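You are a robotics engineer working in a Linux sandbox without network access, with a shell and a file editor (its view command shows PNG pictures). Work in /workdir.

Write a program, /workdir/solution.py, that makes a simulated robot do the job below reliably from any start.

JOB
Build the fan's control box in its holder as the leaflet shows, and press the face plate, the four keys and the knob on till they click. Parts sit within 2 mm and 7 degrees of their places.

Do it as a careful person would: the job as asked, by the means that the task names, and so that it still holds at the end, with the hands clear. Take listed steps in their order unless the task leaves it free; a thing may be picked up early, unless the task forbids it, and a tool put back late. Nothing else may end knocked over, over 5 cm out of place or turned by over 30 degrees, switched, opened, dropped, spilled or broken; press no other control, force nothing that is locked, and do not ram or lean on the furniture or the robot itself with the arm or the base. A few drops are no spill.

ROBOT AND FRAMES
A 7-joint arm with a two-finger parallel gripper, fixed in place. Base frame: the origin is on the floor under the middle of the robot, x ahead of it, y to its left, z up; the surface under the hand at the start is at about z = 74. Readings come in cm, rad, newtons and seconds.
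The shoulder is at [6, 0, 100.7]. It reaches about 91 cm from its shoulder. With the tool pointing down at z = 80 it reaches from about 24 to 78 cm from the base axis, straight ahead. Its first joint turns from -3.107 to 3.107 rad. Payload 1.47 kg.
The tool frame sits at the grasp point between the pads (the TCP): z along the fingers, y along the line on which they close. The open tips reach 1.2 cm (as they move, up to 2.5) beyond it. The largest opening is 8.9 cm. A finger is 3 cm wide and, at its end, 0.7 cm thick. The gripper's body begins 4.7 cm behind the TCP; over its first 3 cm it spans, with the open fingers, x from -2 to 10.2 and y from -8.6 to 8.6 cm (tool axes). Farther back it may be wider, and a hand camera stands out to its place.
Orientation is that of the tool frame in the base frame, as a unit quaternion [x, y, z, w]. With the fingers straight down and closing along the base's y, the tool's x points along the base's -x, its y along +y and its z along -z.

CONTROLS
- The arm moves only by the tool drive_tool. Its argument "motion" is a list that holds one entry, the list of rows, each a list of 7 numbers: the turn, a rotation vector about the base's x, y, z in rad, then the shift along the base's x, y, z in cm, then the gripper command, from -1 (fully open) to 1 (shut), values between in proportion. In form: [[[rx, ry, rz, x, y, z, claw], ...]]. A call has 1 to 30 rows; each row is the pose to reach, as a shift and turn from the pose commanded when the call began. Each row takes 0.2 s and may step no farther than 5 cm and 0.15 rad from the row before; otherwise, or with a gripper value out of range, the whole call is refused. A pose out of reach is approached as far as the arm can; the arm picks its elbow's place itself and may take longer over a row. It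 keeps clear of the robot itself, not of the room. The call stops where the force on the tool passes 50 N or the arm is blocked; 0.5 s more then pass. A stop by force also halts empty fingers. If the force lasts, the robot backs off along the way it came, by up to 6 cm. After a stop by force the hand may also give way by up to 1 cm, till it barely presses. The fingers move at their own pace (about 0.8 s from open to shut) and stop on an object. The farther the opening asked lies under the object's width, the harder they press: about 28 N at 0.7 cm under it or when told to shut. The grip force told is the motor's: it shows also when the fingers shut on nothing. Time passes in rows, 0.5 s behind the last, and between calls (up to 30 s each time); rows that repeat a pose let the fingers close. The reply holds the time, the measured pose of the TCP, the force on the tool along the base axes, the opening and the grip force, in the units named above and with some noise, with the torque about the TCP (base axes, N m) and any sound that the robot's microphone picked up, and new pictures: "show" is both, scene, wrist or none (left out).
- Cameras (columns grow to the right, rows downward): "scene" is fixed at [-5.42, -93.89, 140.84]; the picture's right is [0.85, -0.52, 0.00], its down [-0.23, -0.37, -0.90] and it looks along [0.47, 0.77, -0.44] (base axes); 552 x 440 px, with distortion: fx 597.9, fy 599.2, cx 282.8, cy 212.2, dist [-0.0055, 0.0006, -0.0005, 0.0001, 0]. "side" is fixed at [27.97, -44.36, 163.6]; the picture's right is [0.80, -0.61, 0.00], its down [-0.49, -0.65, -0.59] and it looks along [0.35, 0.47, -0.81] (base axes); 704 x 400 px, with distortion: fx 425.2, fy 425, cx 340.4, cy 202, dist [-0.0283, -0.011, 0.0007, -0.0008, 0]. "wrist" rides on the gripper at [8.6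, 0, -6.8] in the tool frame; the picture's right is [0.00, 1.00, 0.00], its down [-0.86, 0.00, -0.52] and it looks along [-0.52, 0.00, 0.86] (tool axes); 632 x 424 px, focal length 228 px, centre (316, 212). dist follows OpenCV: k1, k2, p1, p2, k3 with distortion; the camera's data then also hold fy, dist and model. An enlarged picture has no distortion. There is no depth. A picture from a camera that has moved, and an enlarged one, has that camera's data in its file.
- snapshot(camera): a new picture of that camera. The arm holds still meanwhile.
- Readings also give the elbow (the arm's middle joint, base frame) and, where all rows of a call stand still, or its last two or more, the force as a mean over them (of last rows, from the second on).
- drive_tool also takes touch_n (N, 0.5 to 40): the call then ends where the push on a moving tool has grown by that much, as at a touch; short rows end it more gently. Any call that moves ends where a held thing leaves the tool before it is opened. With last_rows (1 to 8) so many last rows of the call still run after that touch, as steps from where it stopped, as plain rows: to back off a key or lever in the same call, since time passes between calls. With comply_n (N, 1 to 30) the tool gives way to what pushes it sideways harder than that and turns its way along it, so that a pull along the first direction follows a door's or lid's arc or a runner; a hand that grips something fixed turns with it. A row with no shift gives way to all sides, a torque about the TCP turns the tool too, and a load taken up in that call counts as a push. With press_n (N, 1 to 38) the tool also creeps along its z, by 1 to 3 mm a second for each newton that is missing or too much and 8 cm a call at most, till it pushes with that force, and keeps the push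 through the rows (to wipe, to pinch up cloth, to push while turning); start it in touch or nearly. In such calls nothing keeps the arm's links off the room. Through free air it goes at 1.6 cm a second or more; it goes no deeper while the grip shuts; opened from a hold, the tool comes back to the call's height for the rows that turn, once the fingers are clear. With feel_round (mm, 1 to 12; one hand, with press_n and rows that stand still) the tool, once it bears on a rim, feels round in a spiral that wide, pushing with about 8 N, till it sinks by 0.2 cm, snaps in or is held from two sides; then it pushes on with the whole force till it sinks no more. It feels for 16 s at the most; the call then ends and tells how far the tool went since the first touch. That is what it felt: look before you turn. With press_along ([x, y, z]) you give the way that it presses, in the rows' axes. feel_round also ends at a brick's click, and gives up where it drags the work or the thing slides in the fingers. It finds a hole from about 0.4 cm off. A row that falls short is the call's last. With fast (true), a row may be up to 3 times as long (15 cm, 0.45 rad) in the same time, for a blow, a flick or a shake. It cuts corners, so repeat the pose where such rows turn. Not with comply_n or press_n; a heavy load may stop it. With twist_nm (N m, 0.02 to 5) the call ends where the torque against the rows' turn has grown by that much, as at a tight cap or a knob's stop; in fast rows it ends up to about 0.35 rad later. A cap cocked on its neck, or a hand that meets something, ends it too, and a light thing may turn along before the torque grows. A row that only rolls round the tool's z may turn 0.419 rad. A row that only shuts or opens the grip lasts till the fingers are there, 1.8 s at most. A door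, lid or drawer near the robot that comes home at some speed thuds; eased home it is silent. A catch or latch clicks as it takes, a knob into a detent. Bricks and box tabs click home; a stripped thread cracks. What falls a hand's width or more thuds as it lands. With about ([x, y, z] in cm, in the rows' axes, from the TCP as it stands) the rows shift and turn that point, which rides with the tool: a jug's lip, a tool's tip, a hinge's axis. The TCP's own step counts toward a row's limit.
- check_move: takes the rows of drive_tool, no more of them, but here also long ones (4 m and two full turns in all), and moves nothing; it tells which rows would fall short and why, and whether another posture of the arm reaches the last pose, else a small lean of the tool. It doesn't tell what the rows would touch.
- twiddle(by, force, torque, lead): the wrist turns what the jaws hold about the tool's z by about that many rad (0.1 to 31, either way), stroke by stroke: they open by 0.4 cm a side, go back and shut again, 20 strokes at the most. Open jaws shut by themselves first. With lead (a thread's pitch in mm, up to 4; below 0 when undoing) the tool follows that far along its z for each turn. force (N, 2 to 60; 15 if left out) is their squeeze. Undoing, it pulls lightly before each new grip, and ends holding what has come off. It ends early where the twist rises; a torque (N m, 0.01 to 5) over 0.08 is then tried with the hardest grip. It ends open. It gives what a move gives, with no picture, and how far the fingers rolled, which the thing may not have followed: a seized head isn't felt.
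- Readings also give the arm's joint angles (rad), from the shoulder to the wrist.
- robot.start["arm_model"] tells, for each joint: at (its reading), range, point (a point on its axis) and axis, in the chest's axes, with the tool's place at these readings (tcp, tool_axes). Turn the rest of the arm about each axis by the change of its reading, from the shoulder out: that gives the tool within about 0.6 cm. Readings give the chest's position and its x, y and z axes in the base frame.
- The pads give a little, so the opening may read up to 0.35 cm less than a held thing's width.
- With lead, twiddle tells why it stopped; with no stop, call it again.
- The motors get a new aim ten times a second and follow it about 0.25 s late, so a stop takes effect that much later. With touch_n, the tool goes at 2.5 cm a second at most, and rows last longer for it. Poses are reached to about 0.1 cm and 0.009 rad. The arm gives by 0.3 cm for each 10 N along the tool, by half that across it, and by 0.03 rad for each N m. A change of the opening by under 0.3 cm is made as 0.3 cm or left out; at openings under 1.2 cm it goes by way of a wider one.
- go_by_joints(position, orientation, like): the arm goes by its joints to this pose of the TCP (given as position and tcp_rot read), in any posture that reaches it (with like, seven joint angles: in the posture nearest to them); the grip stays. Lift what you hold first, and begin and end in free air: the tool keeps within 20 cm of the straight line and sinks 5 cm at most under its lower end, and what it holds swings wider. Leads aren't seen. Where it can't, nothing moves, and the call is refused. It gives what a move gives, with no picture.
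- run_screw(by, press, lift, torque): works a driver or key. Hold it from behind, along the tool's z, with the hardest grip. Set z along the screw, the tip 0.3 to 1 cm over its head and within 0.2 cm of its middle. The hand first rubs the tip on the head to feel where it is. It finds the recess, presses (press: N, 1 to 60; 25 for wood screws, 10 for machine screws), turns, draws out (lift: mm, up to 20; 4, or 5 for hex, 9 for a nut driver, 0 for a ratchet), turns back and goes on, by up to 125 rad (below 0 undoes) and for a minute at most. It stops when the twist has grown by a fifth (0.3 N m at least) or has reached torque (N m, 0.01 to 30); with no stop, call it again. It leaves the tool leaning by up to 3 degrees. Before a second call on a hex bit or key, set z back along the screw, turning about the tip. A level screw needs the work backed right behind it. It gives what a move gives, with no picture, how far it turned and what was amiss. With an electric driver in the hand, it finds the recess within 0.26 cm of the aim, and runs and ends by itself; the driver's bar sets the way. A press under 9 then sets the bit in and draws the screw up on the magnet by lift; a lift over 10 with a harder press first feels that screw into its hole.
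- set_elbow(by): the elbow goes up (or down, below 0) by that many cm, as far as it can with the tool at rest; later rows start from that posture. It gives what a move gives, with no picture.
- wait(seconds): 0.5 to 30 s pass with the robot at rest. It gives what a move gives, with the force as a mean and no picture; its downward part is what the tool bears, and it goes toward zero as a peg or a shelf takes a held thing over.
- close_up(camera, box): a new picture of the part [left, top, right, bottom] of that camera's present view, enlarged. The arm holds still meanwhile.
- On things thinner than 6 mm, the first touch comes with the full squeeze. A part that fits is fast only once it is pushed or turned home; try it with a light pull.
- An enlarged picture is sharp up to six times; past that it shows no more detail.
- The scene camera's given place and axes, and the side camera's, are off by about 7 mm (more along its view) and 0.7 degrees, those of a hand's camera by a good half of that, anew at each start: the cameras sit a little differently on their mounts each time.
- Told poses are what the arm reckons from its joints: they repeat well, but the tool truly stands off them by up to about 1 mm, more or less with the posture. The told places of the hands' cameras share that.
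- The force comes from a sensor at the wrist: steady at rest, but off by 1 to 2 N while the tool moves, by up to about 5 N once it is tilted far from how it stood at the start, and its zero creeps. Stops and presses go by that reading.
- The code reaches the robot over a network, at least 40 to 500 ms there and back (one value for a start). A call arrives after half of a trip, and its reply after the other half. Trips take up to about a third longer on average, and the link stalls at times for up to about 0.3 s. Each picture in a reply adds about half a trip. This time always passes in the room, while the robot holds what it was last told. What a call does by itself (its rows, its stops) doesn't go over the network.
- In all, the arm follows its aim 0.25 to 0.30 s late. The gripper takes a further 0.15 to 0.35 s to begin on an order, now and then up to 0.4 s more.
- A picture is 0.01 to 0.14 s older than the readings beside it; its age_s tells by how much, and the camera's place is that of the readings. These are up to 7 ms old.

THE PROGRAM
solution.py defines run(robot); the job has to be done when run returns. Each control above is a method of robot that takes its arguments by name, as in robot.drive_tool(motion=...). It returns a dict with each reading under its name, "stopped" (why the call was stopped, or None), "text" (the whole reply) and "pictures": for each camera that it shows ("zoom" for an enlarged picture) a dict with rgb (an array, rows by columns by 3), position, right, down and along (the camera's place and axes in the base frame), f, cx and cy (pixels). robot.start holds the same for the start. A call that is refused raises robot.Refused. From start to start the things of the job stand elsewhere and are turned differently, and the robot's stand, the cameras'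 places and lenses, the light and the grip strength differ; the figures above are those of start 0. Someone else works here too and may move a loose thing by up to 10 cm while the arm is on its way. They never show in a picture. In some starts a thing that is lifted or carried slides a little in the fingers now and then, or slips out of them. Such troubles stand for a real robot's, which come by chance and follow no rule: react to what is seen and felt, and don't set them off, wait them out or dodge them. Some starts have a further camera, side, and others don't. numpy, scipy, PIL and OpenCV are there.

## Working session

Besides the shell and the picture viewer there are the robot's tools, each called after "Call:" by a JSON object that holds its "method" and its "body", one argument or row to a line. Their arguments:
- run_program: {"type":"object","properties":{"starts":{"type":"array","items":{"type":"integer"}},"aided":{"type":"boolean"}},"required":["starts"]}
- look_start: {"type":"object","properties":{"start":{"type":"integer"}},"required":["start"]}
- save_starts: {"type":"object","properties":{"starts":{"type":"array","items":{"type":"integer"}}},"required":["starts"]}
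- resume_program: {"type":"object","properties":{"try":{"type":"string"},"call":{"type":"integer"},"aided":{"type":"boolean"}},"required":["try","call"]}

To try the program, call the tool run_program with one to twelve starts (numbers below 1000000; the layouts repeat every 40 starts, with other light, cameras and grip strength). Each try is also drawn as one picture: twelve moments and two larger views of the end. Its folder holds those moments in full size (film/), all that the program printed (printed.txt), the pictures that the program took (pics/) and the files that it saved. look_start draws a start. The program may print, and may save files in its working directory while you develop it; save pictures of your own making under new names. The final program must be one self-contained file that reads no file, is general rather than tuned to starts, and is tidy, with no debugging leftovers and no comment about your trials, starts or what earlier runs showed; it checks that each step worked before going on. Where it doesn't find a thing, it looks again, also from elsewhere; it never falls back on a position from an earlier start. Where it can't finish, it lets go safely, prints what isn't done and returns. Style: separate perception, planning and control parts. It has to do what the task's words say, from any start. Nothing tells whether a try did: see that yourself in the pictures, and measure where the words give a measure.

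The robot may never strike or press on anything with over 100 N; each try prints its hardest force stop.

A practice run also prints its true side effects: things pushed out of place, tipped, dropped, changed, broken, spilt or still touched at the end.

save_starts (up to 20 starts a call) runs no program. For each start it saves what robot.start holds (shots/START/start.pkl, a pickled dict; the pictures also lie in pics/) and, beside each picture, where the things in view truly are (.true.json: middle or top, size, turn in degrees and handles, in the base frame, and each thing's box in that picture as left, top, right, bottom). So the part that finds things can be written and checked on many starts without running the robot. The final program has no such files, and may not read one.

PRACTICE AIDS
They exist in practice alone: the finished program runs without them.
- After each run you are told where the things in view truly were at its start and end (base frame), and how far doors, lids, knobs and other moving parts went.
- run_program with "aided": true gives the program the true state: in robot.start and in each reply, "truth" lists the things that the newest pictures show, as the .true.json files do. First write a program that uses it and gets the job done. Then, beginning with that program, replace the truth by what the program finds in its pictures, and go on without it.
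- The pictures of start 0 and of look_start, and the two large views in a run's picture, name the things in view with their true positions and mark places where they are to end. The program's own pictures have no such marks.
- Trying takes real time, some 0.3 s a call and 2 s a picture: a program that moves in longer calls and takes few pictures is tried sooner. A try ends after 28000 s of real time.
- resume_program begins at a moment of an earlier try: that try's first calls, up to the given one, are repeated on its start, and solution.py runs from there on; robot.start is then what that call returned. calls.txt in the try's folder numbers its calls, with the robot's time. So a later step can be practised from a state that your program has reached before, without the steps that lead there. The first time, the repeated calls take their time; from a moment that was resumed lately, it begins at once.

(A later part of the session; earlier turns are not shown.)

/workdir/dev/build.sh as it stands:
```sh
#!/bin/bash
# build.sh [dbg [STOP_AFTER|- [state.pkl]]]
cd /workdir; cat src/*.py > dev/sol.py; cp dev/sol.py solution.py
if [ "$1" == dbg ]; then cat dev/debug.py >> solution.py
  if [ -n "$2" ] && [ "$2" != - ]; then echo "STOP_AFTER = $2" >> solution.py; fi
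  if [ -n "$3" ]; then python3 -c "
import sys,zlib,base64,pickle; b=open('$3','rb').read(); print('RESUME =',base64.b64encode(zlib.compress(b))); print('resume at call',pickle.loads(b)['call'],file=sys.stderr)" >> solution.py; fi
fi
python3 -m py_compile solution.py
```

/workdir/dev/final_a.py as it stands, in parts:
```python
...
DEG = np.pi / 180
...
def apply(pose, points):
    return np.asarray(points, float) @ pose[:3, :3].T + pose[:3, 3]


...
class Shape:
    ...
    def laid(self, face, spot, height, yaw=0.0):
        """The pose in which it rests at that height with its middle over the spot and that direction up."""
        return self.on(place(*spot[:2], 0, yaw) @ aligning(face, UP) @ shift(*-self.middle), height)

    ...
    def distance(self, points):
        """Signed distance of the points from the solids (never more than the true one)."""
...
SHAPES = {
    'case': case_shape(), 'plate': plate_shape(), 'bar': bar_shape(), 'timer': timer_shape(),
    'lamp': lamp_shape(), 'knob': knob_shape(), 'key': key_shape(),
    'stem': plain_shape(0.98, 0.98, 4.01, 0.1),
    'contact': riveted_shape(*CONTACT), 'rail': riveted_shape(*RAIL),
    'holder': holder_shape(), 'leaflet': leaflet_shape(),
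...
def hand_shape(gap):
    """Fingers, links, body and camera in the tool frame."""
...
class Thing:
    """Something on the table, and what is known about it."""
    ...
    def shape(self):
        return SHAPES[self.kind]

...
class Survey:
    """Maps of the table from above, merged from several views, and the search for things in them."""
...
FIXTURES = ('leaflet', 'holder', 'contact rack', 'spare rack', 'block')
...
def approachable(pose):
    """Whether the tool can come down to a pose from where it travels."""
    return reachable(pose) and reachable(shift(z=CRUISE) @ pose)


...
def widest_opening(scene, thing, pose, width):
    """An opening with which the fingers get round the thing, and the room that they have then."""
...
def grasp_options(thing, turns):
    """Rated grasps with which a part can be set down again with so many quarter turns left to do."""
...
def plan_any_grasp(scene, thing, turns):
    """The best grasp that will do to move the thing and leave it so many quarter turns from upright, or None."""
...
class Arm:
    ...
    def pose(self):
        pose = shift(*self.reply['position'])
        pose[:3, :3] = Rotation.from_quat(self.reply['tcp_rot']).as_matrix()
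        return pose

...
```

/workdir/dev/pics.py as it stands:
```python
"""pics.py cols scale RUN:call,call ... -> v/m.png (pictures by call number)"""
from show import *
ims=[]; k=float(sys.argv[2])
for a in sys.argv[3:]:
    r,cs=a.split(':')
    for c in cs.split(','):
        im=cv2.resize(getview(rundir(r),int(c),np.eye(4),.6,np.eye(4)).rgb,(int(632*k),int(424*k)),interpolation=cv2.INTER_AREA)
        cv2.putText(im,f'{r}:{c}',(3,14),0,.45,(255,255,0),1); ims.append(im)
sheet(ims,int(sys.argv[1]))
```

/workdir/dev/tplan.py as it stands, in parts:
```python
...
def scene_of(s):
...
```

View /workdir/runs/039_start21/film.png

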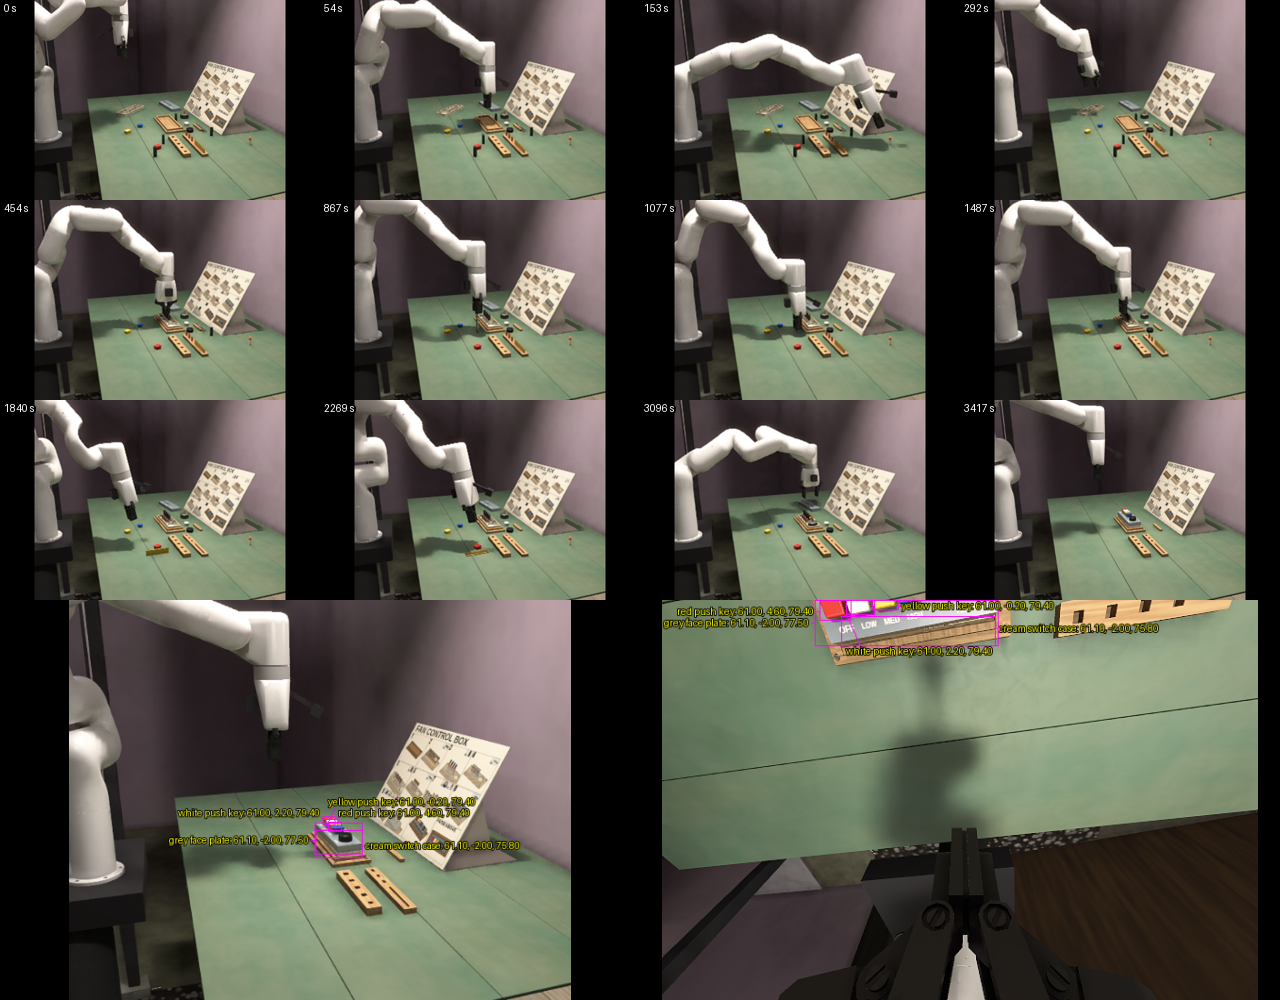

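```bash
cd /workdir; grep -E 'close_up' runs/039_start21/calls.txt | awk '$1>=270 && $1<=830 {printf "%s(%d) ",$1,$2}'; echo; python3 dev/pics.py 6 0.36 039_start21:$(grep -E 'close_up|snapshot' runs/039_start21/calls.txt | awk '$1>=330 && $1<=760 {n++; if(n%3==0) printf "%s,",$1}' | sed 's/,$//')
```

```text
272(556) 278(565) 289(586) 291(591) 293(593) 296(611) 299(616) 303(621) 308(641) 314(655) 316(660) 318(662) 321(676) 323(679) 327(688) 331(701) 337(716) 339(719) 341(722) 344(735) 346(737) 350(747) 354(760) 360(776) 362(781) 364(783) 369(800) 371(802) 376(813) 380(825) 386(841) 388(846) 390(849) 393(862) 395(865) 399(874) 403(887) 409(902) 411(905) 413(908) 416(923) 418(925) 422(935) 426(948) 432(963) 434(967) 436(969) 439(981) 441(984) 445(993) 449(1006) 455(1022) 457(1027) 459(1030) 462(1044) 464(1047) 468(1056) 472(1070) 478(1086) 480(1091) 482(1093) 485(1106) 487(1109) 491(1118) 495(1131) 501(1147) 503(1152) 505(1154) 508(1168) 510(1171) 514(1180) 518(1194) 524(1209) 526(1214) 528(1217) 533(1235) 535(1237) 539(1246) 543(1259) 549(1274) 551(1278) 553(1280) 556(1294) 558(1297) 562(1306) 566(1319) 572(1335) 574(1340) 576(1343) 579(1357) 582(1361) 586(1368) 597(1383) 599(1386) 601(1391) 603(1396) 605(1399) 608(1413) 611(1418) 615(1424) 618(1432) 621(1436) 627(1448) 629(1453) 632(1457) 635(1462) 639(1468) 642(1473) 645(1479) 650(1487) 652(1489) 655(1493) 658(1498) 662(1504) 665(1510) 668(1516) 673(1524) 675(1526) 678(1531) 681(1536) 685(1541) 688(1548) 691(1553) 696(1561) 698(1563) 701(1570) 704(1574) 708(1580) 719(1598) 721(1603) 723(1608) 725(1611) 727(1626) 729(1628) 732(1633) 735(1639) 746(1654) 748(1659) 750(1664) 752(1667) 754(1681) 756(1683) 759(1689) 764(1706) 770(1714) 774(1726) 780(1743) 782(1748) 784(1750) 786(1766) 789(1774) 792(1780) 794(1782) 798(1791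) 802(1803) 808(1818) 810(1823) 812(1826) 814(1840) 816(1843) 819(1848) 822(1853) 
```

View /workdir/v/m.png

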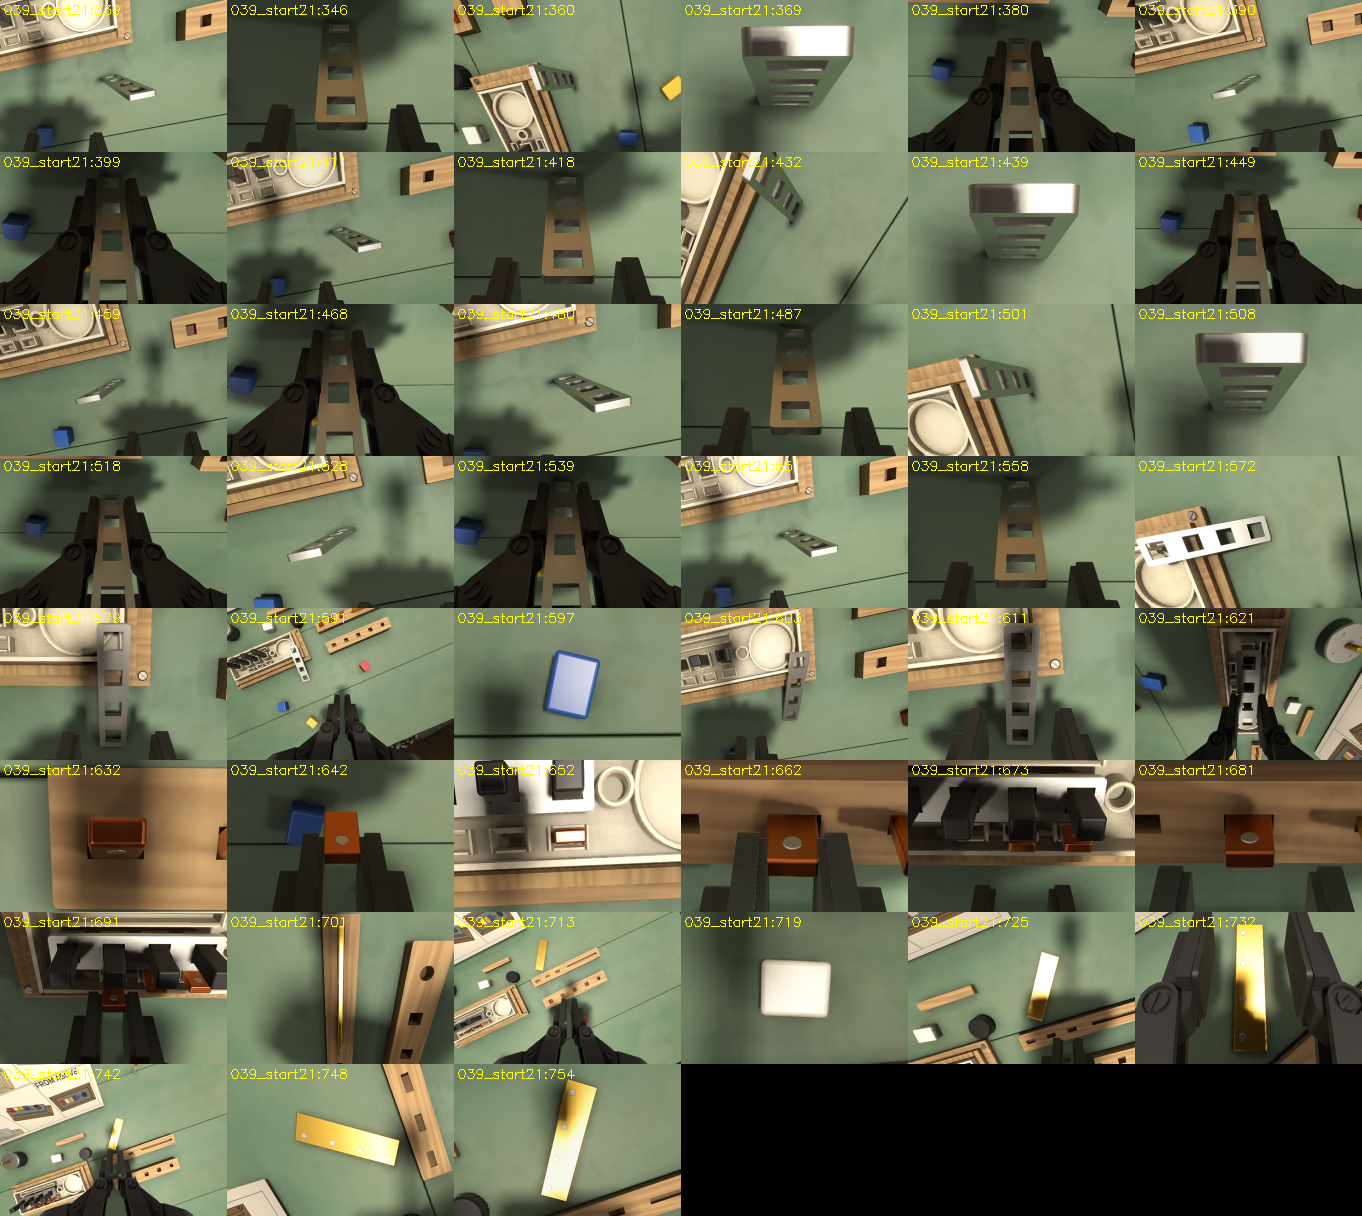

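```bash
cd /workdir; python3 dev/pics.py 6 0.36 039_start21:272,278,289,296,299,303,308,314 039_start21:$(grep -E 'close_up|snapshot' runs/039_start21/calls.txt | awk '$1>=759 && $1<=1140 {n++; if(n%3==0) printf "%s,",$1}' | sed 's/,$//')
```

```text
(no output)
```

View /workdir/v/m.png

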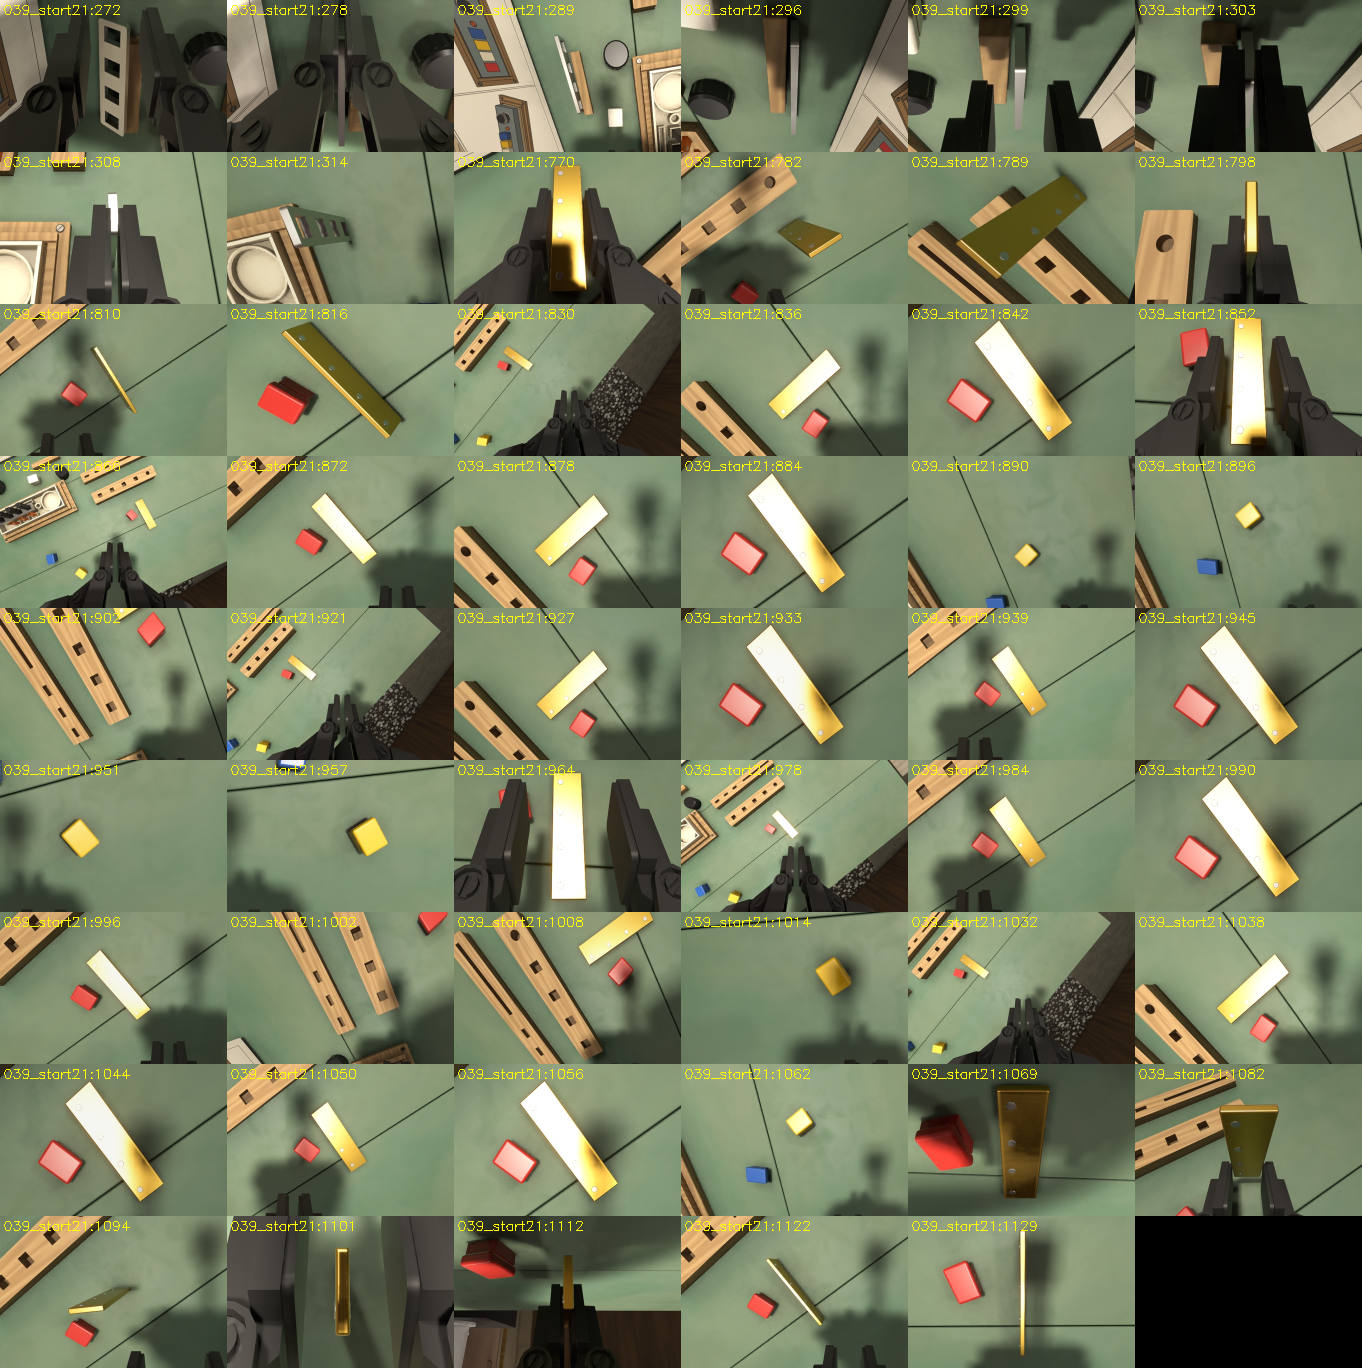

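```bash
cd /workdir/dev && cat > tb.py <<'E'
from tplan import *
sc=scene_of(28); sc.top=np.ones((len(Survey.XS),len(Survey.YS)),bool)
sc.things=[t for t in sc.things if t.kind in FIXTURES]
for kind,up,turns in (('bar',X,0),('bar',Y,1),('rail',Y,1),('rail',X,0)):
  for yaw in range(0,180,45):
    th=Thing(kind,'x',SHAPES[kind].laid(up,(45,25),74,yaw*DEG),True); sc.things.append(th)
    opts=grasp_options(th,turns); ok=[g for g in opts if approachable(th.pose@g.tool)]
    rooms=[widest_opening(sc,th,th.pose@g.tool,g.width) for g in ok]
    self_=[th.shape.distance(apply(g.tool,hand_shape(round(o,1)).body)).min() for g,(o,r) in zip(ok,rooms)]
    g=plan_any_grasp(sc,th,turns)
    print(kind,up,yaw,len(opts),len(ok),sum(r>.1 for o,r in rooms),sum(s>0 for s in self_),g and (np.round(g.tool[:3,3],2),np.round(g.tool[:3,2],2),g.width,g.up))
    sc.things.pop()
E
python3 tb.py; cd ..; cat dev/ev2.sh dev/f.sh; dev/build.sh dbg
```

```text
bar [1. 0. 0.] 0 0 0 0 0 None
bar [1. 0. 0.] 45 0 0 0 0 None
bar [1. 0. 0.] 90 0 0 0 0 None
bar [1. 0. 0.] 135 0 0 0 0 None
bar [0. 1. 0.] 0 80 40 40 40 (array([-1.56,  1.77,  0.2 ]), array([ 0.82, -0.57,  0.  ]), np.float64(0.4), array([-1., -0., -0.]))
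bar [0. 1. 0.] 45 80 40 40 40 (array([-1.56,  1.77,  0.2 ]), array([ 0.82, -0.57,  0.  ]), np.float64(0.4), array([-1., -0., -0.]))
bar [0. 1. 0.] 90 80 80 80 80 (array([-1.56,  1.77,  0.2 ]), array([ 0.82, -0.57,  0.  ]), np.float64(0.4), array([-1., -0., -0.]))
bar [0. 1. 0.] 135 80 80 80 80 (array([1.56, 1.77, 0.2 ]), array([-0.82, -0.57,  0.  ]), np.float64(0.4), array([1., 0., 0.]))
rail [0. 1. 0.] 0 12 6 6 6 (array([-1.45,  2.48,  1.15]), array([ 0.87, -0.5 ,  0.  ]), np.float64(2.3), array([-1., -0., -0.]))
rail [0. 1. 0.] 45 12 6 6 6 (array([-1.45,  2.48,  1.15]), array([ 0.87, -0.5 ,  0.  ]), np.float64(2.3), array([-1., -0., -0.]))
rail [0. 1. 0.] 90 12 12 12 12 (array([-1.45,  2.48,  1.15]), array([ 0.87, -0.5 ,  0.  ]), np.float64(2.3), array([-1., -0., -0.]))
rail [0. 1. 0.] 135 12 12 12 12 (array([1.45, 2.48, 1.15]), array([-0.87, -0.5 ,  0.  ]), np.float64(2.3), array([1., 0., 0.]))
rail [1. 0. 0.] 0 37 18 18 18 (array([1.34, 0.  , 3.04]), array([-0.57,  0.  , -0.82]), np.float64(0.39), array([0., 0., 1.]))
rail [1. 0. 0.] 45 37 18 18 18 (array([1.34, 0.  , 3.04]), array([-0.57,  0.  , -0.82]), np.float64(0.39), array([0., 0., 1.]))
rail [1. 0. 0.] 90 37 37 37 37 (array([1.34, 0.  , 3.04]), array([-0.57,  0.  , -0.82]), np.float64(0.39), array([0., 0., 1.]))
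rail [1. 0. 0.] 135 37 37 37 37 (array([1.34, 0.  , 3.04]), array([-0.57,  0.  , -0.82]), np.float64(0.39), array([0., 0., 1.]))
#!/bin/bash
# ev2.sh RUN FROM TO : notable events, without the routine ones
awk -v a=${2:-0} -v b=${3:-99999} '{n=substr($1,2)+0} /\] build_in /{step=$4" "$5} n>=a&&n<=b&&/ ! |fallen|DROPPED|\] push|= in_seat False|Traceback|= find False/{print substr($0,1,105)" <"step">"}' /workdir/runs/$1/log.txt | grep -vE "! insert Slipped dropped|! rearrange S[el]" | sed -e 's/  */ /g' -e 's/fit#\([0-9]*\) fallen/#\1/'
f () 
{ 
    awk -v a=$2 -v b=$3 '{n=substr($1,2)+0} n>=a&&n<=b' runs/$1/log.txt | grep -vE "check_hold $" | sed -e 's/ stopped in row.*as much.*got/ TOUCH/' -e "s/{'touch_n': \([0-9.]*\)}/T\1/" -e 's/  */ /g' | cut -c1-${4:-150}
}
```

Call:
{"method": "run_program", "body": {
  "starts": [21,28],
  "aided": true
}}

```text
start 21: the program ran to its end; ended at 7316 s after 2762 calls; force stops 0; side effects: none; picture: runs/042_start21/film.png
truly, at the start (base frame, cm): cream switch case middle [47.4, 24.2, 74.8], turned -138.0 degrees; black key stem middle [66.1, 1.7, 76.0], turned -88.0 degrees; black key stem middle [74.5, -20.6, 76.0], turned -176.0 degrees; black key stem middle [46.0, -31.7, 76.0], turned 30.0 degrees; black key stem middle [52.2, -21.9, 76.0], turned -13.0 degrees; orange pilot lamp middle [84.9, -33.7, 75.7], turned 1.0 degrees; steel latch bar middle [73.7, -11.5, 74.7], turned -90.0 degrees; copper speed contact middle [63.5, -19.0, 75.5], turned -90.0 degrees; copper speed contact middle [63.5, -22.0, 75.5], turned -90.0 degrees; copper speed contact middle [63.5, -25.0, 75.5], turned -90.0 degrees; brass contact rail middle [63.5, -32.3, 75.5], turned -90.0 degrees; clockwork timer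 middle [72.0, 5.1, 76.1], turned -143.0 degrees; grey face plate middle [70.5, 25.2, 74.8], turned -82.0 degrees; red push key middle [48.7, -25.5, 74.7], turned 108.0 degrees; white push key middle [68.9, -5.6, 74.7], turned 173.0 degrees; yellow push key middle [40.2, -6.3, 74.7], turned 118.0 degrees
truly, at the end (base frame, cm): cream switch case middle [61.1, -1.9, 75.8], turned -90.0 degrees; black key stem middle [61.1, 2.2, 77.4], turned -2.0 degrees; black key stem middle [61.1, 4.7, 77.4], turned 0.0 degrees; black key stem middle [61.1, -2.5, 77.4], turned -179.0 degrees; black key stem middle [61.1, -0.2, 77.4], turned 90.0 degrees; orange pilot lamp middle [61.1, -4.4, 77.1], turned 107.0 degrees; steel latch bar middle [73.7, -11.5, 74.7], turned -90.0 degrees; copper speed contact middle [59.3, -2.5, 76.5], turned -90.0 degrees; copper speed contact middle [59.3, -0.2, 76.5], turned -91.0 degrees; copper speed contact middle [59.3, 2.3, 76.5], turned -90.0 degrees; brass contact rail middle [67.3, 1.9, 74.2], turned 89.0 degrees; clockwork timer middle [61.1, -7.7, 77.4], turned -100.0 degrees; grey face plate middle [61.1, -1.9, 77.5], turned -90.0 degrees; red push key middle [61.1, 4.7, 79.4], turned -90.0 degrees; white push key middle [61.1, 2.3, 79.4], turned -90.0 degrees; yellow push key middle [61.1, -0.1, 79.4], turned -90.0 degrees
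SKIP bar the bar is not where it was
SKIP rail the bar is not where it was

start 28: the program ran to its end; ended at 1516 s after 722 calls; force stops 0; side effects: none; picture: runs/042_start28/film.png
truly, at the start (base frame, cm): cream switch case middle [53.7, 29.3, 74.8], turned -91.0 degrees; black key stem middle [63.4, -10.3, 76.0], turned 90.0 degrees; black key stem middle [55.0, -39.4, 76.0], turned 88.0 degrees; black key stem middle [63.5, -6.1, 76.0], turned 86.0 degrees; black key stem middle [44.3, -16.0, 76.0], turned 65.0 degrees; orange pilot lamp middle [66.8, -22.4, 75.7], turned 60.0 degrees; steel latch bar middle [67.5, -2.9, 75.1], turned -90.0 degrees; copper speed contact middle [58.5, -14.0, 75.5], turned -90.0 degrees; copper speed contact middle [58.5, -17.0, 75.5], turned -90.0 degrees; copper speed contact middle [58.5, -20.0, 75.5], turned -90.0 degrees; brass contact rail middle [58.5, -27.3, 75.5], turned -90.0 degrees; clockwork timer middle [41.9, 7.3, 76.1], turned -127.0 degrees; grey face plate middle [63.1, 28.8, 74.8], turned -100.0 degrees; red push key middle [68.2, 13.2, 74.7], turned -170.0 degrees; white push key middle [41.4, -2.9, 74.7], turned -38.0 degrees; yellow push key middle [72.0, -8.0, 74.7], turned -1.0 degrees
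truly, at the end (base frame, cm): cream switch case middle [56.1, 2.9, 75.8], turned -90.0 degrees; black key stem middle [56.1, 7.2, 77.4], turned 180.0 degrees; black key stem middle [56.1, 4.8, 77.4], turned 180.0 degrees; black key stem middle [56.1, 9.6, 77.4], turned 180.0 degrees; black key stem middle [56.1, 2.4, 77.4], turned -180.0 degrees; orange pilot lamp middle [56.1, 0.5, 77.1], turned 161.0 degrees; steel latch bar middle [56.0, 6.0, 76.8], turned 89.0 degrees; copper speed contact middle [54.3, 2.4, 76.5], turned -90.0 degrees; copper speed contact middle [54.3, 4.8, 76.5], turned -90.0 degrees; copper speed contact middle [54.3, 7.1, 76.5], turned -90.0 degrees; brass contact rail middle [57.9, 6.0, 76.5], turned 90.0 degrees; clockwork timer middle [56.1, -2.8, 77.4], turned -60.0 degrees; grey face plate middle [56.1, 2.9, 77.5], turned -90.0 degrees; red push key middle [56.1, 9.5, 79.4], turned -90.0 degrees; white push key middle [56.1, 7.1, 79.4], turned 90.0 degrees; yellow push key middle [56.1, 4.7, 79.4], turned 90.0 degrees
```

```bash
cd /workdir; dev/build.sh; md5sum solution.py dev/final_a.py; ls runs | tail -5; dev/ev2.sh 042_start21 0 900 | head -70
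```

```text
a7bc9e49098188724ff01d846f0eac4a  solution.py
a7bc9e49098188724ff01d846f0eac4a  dev/final_a.py
040_start27
040_start28
040_start29
042_start21
042_start28
[54] #153 bar c[ 73.6 -11.4 74.1] up[-0. -0. 1.] s0.53 true[ 0.1 -0.1 0.6] tilt 33 <>
[84] = find False <>
[227] ! pick Setback the bar is not where it was <bar x-3.0>
[234] = find False <bar x-3.0>
[240] #311 bar c[ 73.6 -11.4 74.5] up[ 0. -0.32 0.95] s0.67 true[ 0.1 -0.1 0.2] tilt 33 <bar x-3.0>
[246] #337 bar c[ 73.7 -11.4 74.7] up[0. 0.55 0.84] s0.88 true[-0. -0.1 0. ] tilt 33 <bar x-3.0>
[256] ! pick Setback the bar is not where it was <bar x-3.0>
[265] = find False <bar x-3.0>
[271] #380 bar c[ 73.7 -11.4 74.1] up[ 0. -0. 1.] s0.53 true[ 0. -0.1 0.6] tilt 33 <bar x-3.0>
[277] #428 bar c[ 73.7 -11.4 74.7] up[0. 0.55 0.84] s0.89 true[ 0. -0.1 0. ] tilt 33 <bar x-3.0>
[287] ! pick Setback the bar is not where it was <bar x-3.0>
[294] = find False <bar x-3.0>
[300] #468 bar c[ 73.7 -11.4 74.1] up[ 0. -0. 1.] s0.55 true[ 0. -0.1 0.6] tilt 33 <bar x-3.0>
[306] #501 bar c[ 73.7 -11.4 74.7] up[-0. -0.55 0.84] s0.87 true[ 0. -0.1 0. ] tilt 33 <bar x-3.0>
[312] #528 bar c[72.8 -9.6 74.1] up[-0. -0. 1.] s0.20 true[ 0.9 -1.9 0.6] tilt 33 <bar x-3.0>
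[318] #580 bar c[ 73.6 -11.4 74.1] up[ 0. -0. 1.] s0.41 true[ 0.1 -0.1 0.6] tilt 33 <bar x-3.0>
[334] fallen None [330, 332, 334] <bar x-3.0>
[346] ! pick Setback the bar is not where it was <bar x-3.0>
[353] = find False <bar x-3.0>
[359] #626 bar c[ 73.7 -11.4 74.6] up[-0. -0.55 0.84] s0.87 true[ 0. -0.1 0.1] tilt 33 <bar x-3.0>
[365] #670 bar c[ 73.6 -11.4 74.1] up[ 0. -0. 1.] s0.48 true[ 0.1 -0.1 0.6] tilt 33 <bar x-3.0>
[371] #689 bar c[73.3 -9.8 75.9] up[ 0.27 -0.3 0.92] s0.19 true[ 0.4 -1.7 -1.2] tilt 33 <bar x-3.0>
[377] #737 bar c[ 73.6 -11.4 74.1] up[-0. 0. 1.] s0.39 true[ 0.1 -0.1 0.6] tilt 33 <bar x-3.0>
[395] fallen None [391, 393, 395] <bar x-3.0>
[405] ! pick Setback the bar is not where it was <bar x-3.0>
[412] = find False <bar x-3.0>
[418] #791 bar c[ 73.7 -11.4 74.1] up[-0. 0. 1.] s0.53 true[ 0. -0.1 0.6] tilt 33 <bar x-3.0>
[424] #838 bar c[ 73.7 -11.4 74.6] up[0. 0.55 0.84] s0.88 true[ 0. -0.1 0.1] tilt 33 <bar x-3.0>
[430] #874 bar c[73.6 -9.2 78.5] up[ 1. -0. 0.] s0.23 true[ 0.1 -2.3 -3.8] tilt 33 <bar x-3.0>
[436] #922 bar c[ 73.7 -11.4 74.1] up[-0. 0. 1.] s0.39 true[ 0. -0.1 0.6] tilt 33 <bar x-3.0>
[448] fallen None [444, 446, 448] <bar x-3.0>
[456] fallen None [452, 454, 456] <bar x-3.0>
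[466] ! pick Setback the bar is not where it was <bar x-3.0>
[473] = find False <bar x-3.0>
[479] #976 bar c[ 73.7 -11.4 74.6] up[0. 0.54 0.84] s0.87 true[ 0. -0.1 0.1] tilt 33 <bar x-3.0>
[485] #1016 bar c[ 73.6 -11.4 74.1] up[-0. -0. 1.] s0.45 true[ 0.1 -0.1 0.6] tilt 33 <bar x-3.0>
[491] #1056 bar c[72.8 -9.5 74.1] up[-0. 0. 1.] s0.21 true[ 0.9 -2. 0.6] tilt 33 <bar x-3.0>
[497] #1104 bar c[ 73.7 -11.4 74.1] up[-0. 0. 1.] s0.37 true[ 0. -0.1 0.6] tilt 33 <bar x-3.0>
[515] fallen None [511, 513, 515] <bar x-3.0>
[525] ! pick Setback the bar is not where it was <bar x-3.0>
[532] = find False <bar x-3.0>
[538] #1136 bar c[ 73.7 -11.4 74.7] up[-0. -0.55 0.84] s0.87 true[-0. -0.1 -0. ] tilt 33 <bar x-3.0>
[544] #1175 bar c[ 73.7 -11.4 74.7] up[0. 0.55 0.84] s0.90 true[-0. -0.1 0. ] tilt 33 <bar x-3.0>
[550] #1203 bar c[73.1 -9.4 76. ] up[ 0.48 -0.03 0.88] s0.21 true[ 0.6 -2.1 -1.3] tilt 33 <bar x-3.0>
[556] fallen None [552, 554, 556] <bar x-3.0>
[562] #1255 bar c[ 73.7 -11.4 74.1] up[-0. 0. 1.] s0.37 true[ 0. -0.1 0.6] tilt 33 <bar x-3.0>
[568] fallen None [564, 566, 568] <bar x-3.0>
[578] fallen None [572, 574, 578] <bar x-3.0>
[588] ! pick Setback the bar is not where it was <bar x-3.0>
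[595] = find False <bar x-3.0>
[601] #1310 bar c[ 73.7 -11.4 74.1] up[ 0. -0. 1.] s0.55 true[ 0. -0.1 0.6] tilt 33 <bar x-3.0>
[607] #1350 bar c[ 73.6 -11.4 74.1] up[-0. 0. 1.] s0.47 true[ 0.1 -0.1 0.6] tilt 33 <bar x-3.0>
[613] #1390 bar c[72.8 -9.5 74.1] up[-0. 0. 1.] s0.20 true[ 0.9 -2. 0.6] tilt 33 <bar x-3.0>
[625] #1431 bar c[ 73.6 -11.4 74.1] up[-0. 0. 1.] s0.43 true[ 0.1 -0.1 0.6] tilt 33 <bar x-3.0>
[631] fallen None [627, 629, 631] <bar x-3.0>
[637] fallen None [633, 635, 637] <bar x-3.0>
[649] ! pick Setback the bar is not where it was <bar x-3.0>
[656] = find False <bar x-3.0>
[662] #1478 bar c[ 73.6 -11.4 74.1] up[ 0. -0. 1.] s0.55 true[ 0.1 -0.1 0.6] tilt 33 <bar x-3.0>
[668] #1525 bar c[ 73.6 -11.4 74.1] up[-0. -0. 1.] s0.56 true[ 0.1 -0.1 0.6] tilt 33 <bar x-3.0>
[674] #1569 bar c[73.5 -9.2 78.5] up[ 1. -0. 0.] s0.22 true[ 0.2 -2.3 -3.8] tilt 33 <bar x-3.0>
[680] #1606 bar c[ 73.6 -11.4 74.1] up[ 0. -0. 1.] s0.42 true[ 0.1 -0.1 0.6] tilt 33 <bar x-3.0>
[686] fallen None [682, 684, 686] <bar x-3.0>
[692] fallen None [688, 690, 692] <bar x-3.0>
[706] ! pick Setback the bar is not where it was <bar x-3.0>
[713] = find False <bar x-3.0>
[719] #1657 bar c[ 73.7 -11.4 74.6] up[0. 0.54 0.84] s0.87 true[ 0. -0.1 0.1] tilt 33 <bar x-3.0>
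[725] #1701 bar c[ 73.7 -11.4 74.6] up[-0. -0.54 0.84] s0.89 true[ 0. -0.1 0.1] tilt 33 <bar x-3.0>
[731] #1737 bar c[73.6 -9.2 78.5] up[ 1. -0. 0.] s0.23 true[ 0.1 -2.3 -3.8] tilt 33 <bar x-3.0>
[737] #1786 bar c[ 73.6 -11.4 74.1] up[0. 0. 1.] s0.39 true[ 0.1 -0.1 0.6] tilt 33 <bar x-3.0>
```

```bash
cd /workdir; grep -n -E 'build_in|STATE' runs/042_start21/log.txt | cut -c1-120; grep -E 'bar|block' runs/042_start21/log.txt | head -40 | cut -c1-170
```

```text
110:[84] STATE 0 call 84 cpu 27 t 169.9 MB 370
111:[84] build_in cream case x0.0
145:[108] STATE 1 call 108 cpu 31 t 215.6 MB 370
146:[108] build_in black stem x0.6
180:[132] STATE 2 call 132 cpu 32 t 259.4 MB 370
181:[132] build_in black stem x-1.8
214:[155] STATE 3 call 155 cpu 33 t 299.9 MB 370
215:[155] build_in black stem x-4.2
248:[178] STATE 4 call 178 cpu 34 t 339.2 MB 370
249:[178] build_in black stem x-6.6
310:[222] STATE 5 call 222 cpu 37 t 420.0 MB 370
311:[222] build_in steel bar x-3.0
1148:[1323]  ! build_in Stuck the bar is not where it was
1149:[1323] STATE 6 call 1323 cpu 1176 t 3649.2 MB 370
1150:[1323] build_in orange contact x0.6
1184:[1347] STATE 7 call 1347 cpu 1177 t 3688.2 MB 370
1185:[1347] build_in orange contact x-1.8
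1218:[1370] STATE 8 call 1370 cpu 1178 t 3724.6 MB 370
1219:[1370] build_in orange contact x-4.2
1252:[1393] STATE 9 call 1393 cpu 1178 t 3762.4 MB 370
1253:[1393] build_in yellow rail x-3.0
2108:[2451]  ! build_in Stuck the bar is not where it was
2109:[2451] STATE 10 call 2451 cpu 2083 t 6663.2 MB 370
2110:[2451] build_in metal timer x5.8
2145:[2476] STATE 11 call 2476 cpu 2085 t 6709.4 MB 370
2146:[2476] build_in orange lamp x2.5
2206:[2519] STATE 12 call 2519 cpu 2087 t 6790.6 MB 370
2207:[2519] build_in grey plate x0.0
2246:[2552] STATE 13 call 2552 cpu 2089 t 6860.0 MB 425
2247:[2552] build_in blue key x0.6
2282:[2580] STATE 14 call 2580 cpu 2090 t 6905.5 MB 425
2283:[2580] build_in yellow key x-1.8
2320:[2608] STATE 15 call 2608 cpu 2091 t 6955.6 MB 425
2321:[2608] build_in white key x-4.2
2358:[2636] STATE 16 call 2636 cpu 2092 t 7003.8 MB 425
2359:[2636] build_in red key x-6.6
2449:[2728] STATE 17 call 2728 cpu 2169 t 7250.6 MB 425
2450:[2728] build_in black knob x5.8
2490:[2761] STATE 18 call 2761 cpu 2171 t 7313.3 MB 425
[46] find bar  
[46] inspect bar (73.750,-11.250,73.905|90.00)
[48]   fit#102 recognise bar (73.728,-11.417,73.905|89.94) s0.56/0.54
[48] study bar (73.728,-11.417,73.905|89.94) 1.5
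[54]   fit#153 fallen bar c[ 73.6 -11.4  74.1] up[-0. -0.  1.] s0.53 true[ 0.1 -0.1  0.6] tilt 33
[54] inspect bar (71.500,-7.000,73.905|150.00)
[56] inspect bar (69.000,-3.000,73.905|90.00)
[78] find block  
[78] inspect block (72.250,-10.500,73.905|90.00)
[80]   fit#197 recognise block (72.442,-10.454,73.905|89.96) s0.95/0.95
[80] inspect block (60.500,-36.250,73.905|170.00)
[82]   fit#200 recognise block (59.517,-35.376,73.905|179.75) s0.27/0.26
[82] inspect block (60.500,-18.250,73.905|5.00)
[222] build_in steel bar x-3.0
[222] pick bar grasp(0.000,0.000,2.540|180.00) w2.0 o2.7
[223] look_over bar (73.636,-11.394,76.445|89.92)
[225]   fit#272 look_over bar v[225] (73.680,-11.407,73.905|-90.08) s0.43/0.41
[227]  ! pick Setback the bar is not where it was
[234] find bar  
[234] find bar  
[234] study bar (73.635,-11.394,73.905|-90.08)
[240]   fit#311 fallen bar c[ 73.6 -11.4  74.5] up[ 0.   -0.32  0.95] s0.67 true[ 0.1 -0.1  0.2] tilt 33
[240] study bar (73.500,-11.250,73.905|95.00)
[246]   fit#337 fallen bar c[ 73.7 -11.4  74.7] up[0.   0.55 0.84] s0.88 true[-0.  -0.1  0. ] tilt 33
[246] rearrange bar steel bar x-3.0
[246] pick bar grasp(0.004,0.994,1.718|-0.00 t-33.2,0.1) w1.9 o2.6 up[0.  0.5 0.8] False
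[247] look_over bar (73.715,-11.375,76.505|90.06)
[249]   fit#338 look_over bar v[249] (73.596,-11.402,74.523|89.86 t0.2,33.2) s0.80/0.78
[252]   fit#339 pinpoint bar v[249, 252] (73.596,-11.403,74.490|89.87 t-0.1,33.2) s0.81/0.86
[252]   fit#340 pinpoint bar v[249, 252] (73.767,-11.491,74.751|89.88) s0.35/0.32
[252] lower_round bar grasp(0.004,0.994,1.718|-0.00 t-33.2,0.1) w1.9 o2.6 up[0.  0.5 0.8] False
[256]  ! pick Setback the bar is not where it was
[256]  ! rearrange Setback the bar is not where it was
[265] find bar  
[265] find bar  
[265] study bar (73.596,-11.403,74.490|89.87 t-0.1,33.2)
[271]   fit#380 fallen bar c[ 73.7 -11.4  74.1] up[ 0. -0.  1.] s0.53 true[ 0.  -0.1  0.6] tilt 33
[271] study bar (73.500,-11.250,73.905|95.00)
[277]   fit#428 fallen bar c[ 73.7 -11.4  74.7] up[0.   0.55 0.84] s0.89 true[ 0.  -0.1  0. ] tilt 33
[277] rearrange bar steel bar x-3.0
```

```bash
cd /workdir; . dev/f.sh; f 042_start21 246 290 190; python3 dev/show.py 042_start21 c=3 s=420 338 339 339r 337
```

```text
[246] fit#337 fallen bar c[ 73.7 -11.4 74.7] up[0. 0.55 0.84] s0.88 true[-0. -0.1 0. ] tilt 33
[246] = study 0.8815351333717926
[246] = find True
[246] rearrange bar steel bar x-3.0
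[246] pick bar grasp(0.004,0.994,1.718|-0.00 t-33.2,0.1) w1.9 o2.6 up[0. 0.5 0.8] False
[247] drive 1 [68.82, -16.2, 86.99] F [-0.3, 0.0, -0.2] gap 2.58 
[247] look_over bar (73.715,-11.375,76.505|90.06)
[249] fit#338 look_over bar v[249] (73.596,-11.402,74.523|89.86 t0.2,33.2) s0.80/0.78
[251] drive 11 T5 [73.77, -11.36, 78.45] F [-0.4, -0.2, 0.0] gap 2.58 
[252] fit#339 pinpoint bar v[249, 252] (73.596,-11.403,74.490|89.87 t-0.1,33.2) s0.81/0.86
[252] fit#340 pinpoint bar v[249, 252] (73.767,-11.491,74.751|89.88) s0.35/0.32
[252] = look_over True
[252] lower_round bar grasp(0.004,0.994,1.718|-0.00 t-33.2,0.1) w1.9 o2.6 up[0. 0.5 0.8] False
[253] drive 3 [73.67, -11.43, 78.47] [0.709, -0.705, 0.001, 0.004] F [0.0, 0.1, -0.6] gap 2.58 
[254] drive 7 T3 [73.72, -11.37, 77.34] F [-0.6, -0.3, 0.3] gap 2.58 TOUCH
[254] = lower_round False
[255] drive 1 [73.72, -11.37, 77.34] F [-0.2, -0.1, 0.0] gap 2.58 
[256] ! pick Setback the bar is not where it was
[256] ! rearrange Setback the bar is not where it was
[257] drive 1 [73.7, -11.39, 80.33] F [-0.1, -0.3, -0.6] gap 0.61 
[263] recheck 
[263] look_again timer
[263] inspect timer (71.981,5.160,73.905|-1.66)
[265] fit#341 recognise timer (71.977,5.172,73.905|-1.56) s0.71/0.71
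[265] = inspect 0.7106502655279034
[265] = look_again 0.7106502655279034
[265] search 
[265] find bar 
[265] = find False
[265] find bar 
[265] study bar (73.596,-11.403,74.490|89.87 t-0.1,33.2)
[271] fit#380 fallen bar c[ 73.7 -11.4 74.1] up[ 0. -0. 1.] s0.53 true[ 0. -0.1 0.6] tilt 33
[271] = study 0.5277871611409793
[271] study bar (73.500,-11.250,73.905|95.00)
[277] fit#428 fallen bar c[ 73.7 -11.4 74.7] up[0. 0.55 0.84] s0.89 true[ 0. -0.1 0. ] tilt 33
[277] = study 0.8900998935771955
[277] = find True
[277] rearrange bar steel bar x-3.0
[277] pick bar grasp(0.004,0.994,1.719|-180.00 t-33.2,0.1) w1.9 o2.6 up[0. 0.5 0.8] False
[278] drive 1 [68.82, -16.16, 86.98] F [-0.3, -0.6, -0.6] gap 2.58 
[278] look_over bar (73.693,-11.391,76.469|-89.97)
[280] fit#429 look_over bar v[280] (73.625,-11.436,74.486|89.88 t0.2,33.2) s0.84/0.81
[282] drive 11 T5 [73.67, -11.41, 78.45] F [-0.2, -0.6, -0.1] gap 2.58 
[283] fit#430 pinpoint bar v[280, 283] (73.651,-11.433,74.456|89.88 t0.3,32.9) s0.82/0.83
[283] fit#431 pinpoint bar v[280, 283] (73.781,-11.335,74.764|90.78) s0.29/0.29
[283] = look_over True
[283] lower_round bar grasp(0.004,0.994,1.719|-180.00 t-33.2,0.1) w1.9 o2.6 up[0. 0.5 0.8] False
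[284] drive 3 [73.76, -11.44, 78.47] [0.71, 0.705, 0.001, 0.0] F [-0.5, -0.1, -0.3] gap 2.58 
[285] drive 8 T3 [73.77, -11.39, 77.36] F [-0.6, 0.1, 0.4] gap 2.58 TOUCH
[285] = lower_round False
[286] drive 1 [73.79, -11.38, 77.36] F [-0.6, 0.0, 0.1] gap 2.58 
[287] ! pick Setback the bar is not where it was
[287] ! rearrange Setback the bar is not where it was
[288] drive 1 [73.77, -11.41, 80.33] F [-0.4, -0.3, -0.6] gap 0.61 
```

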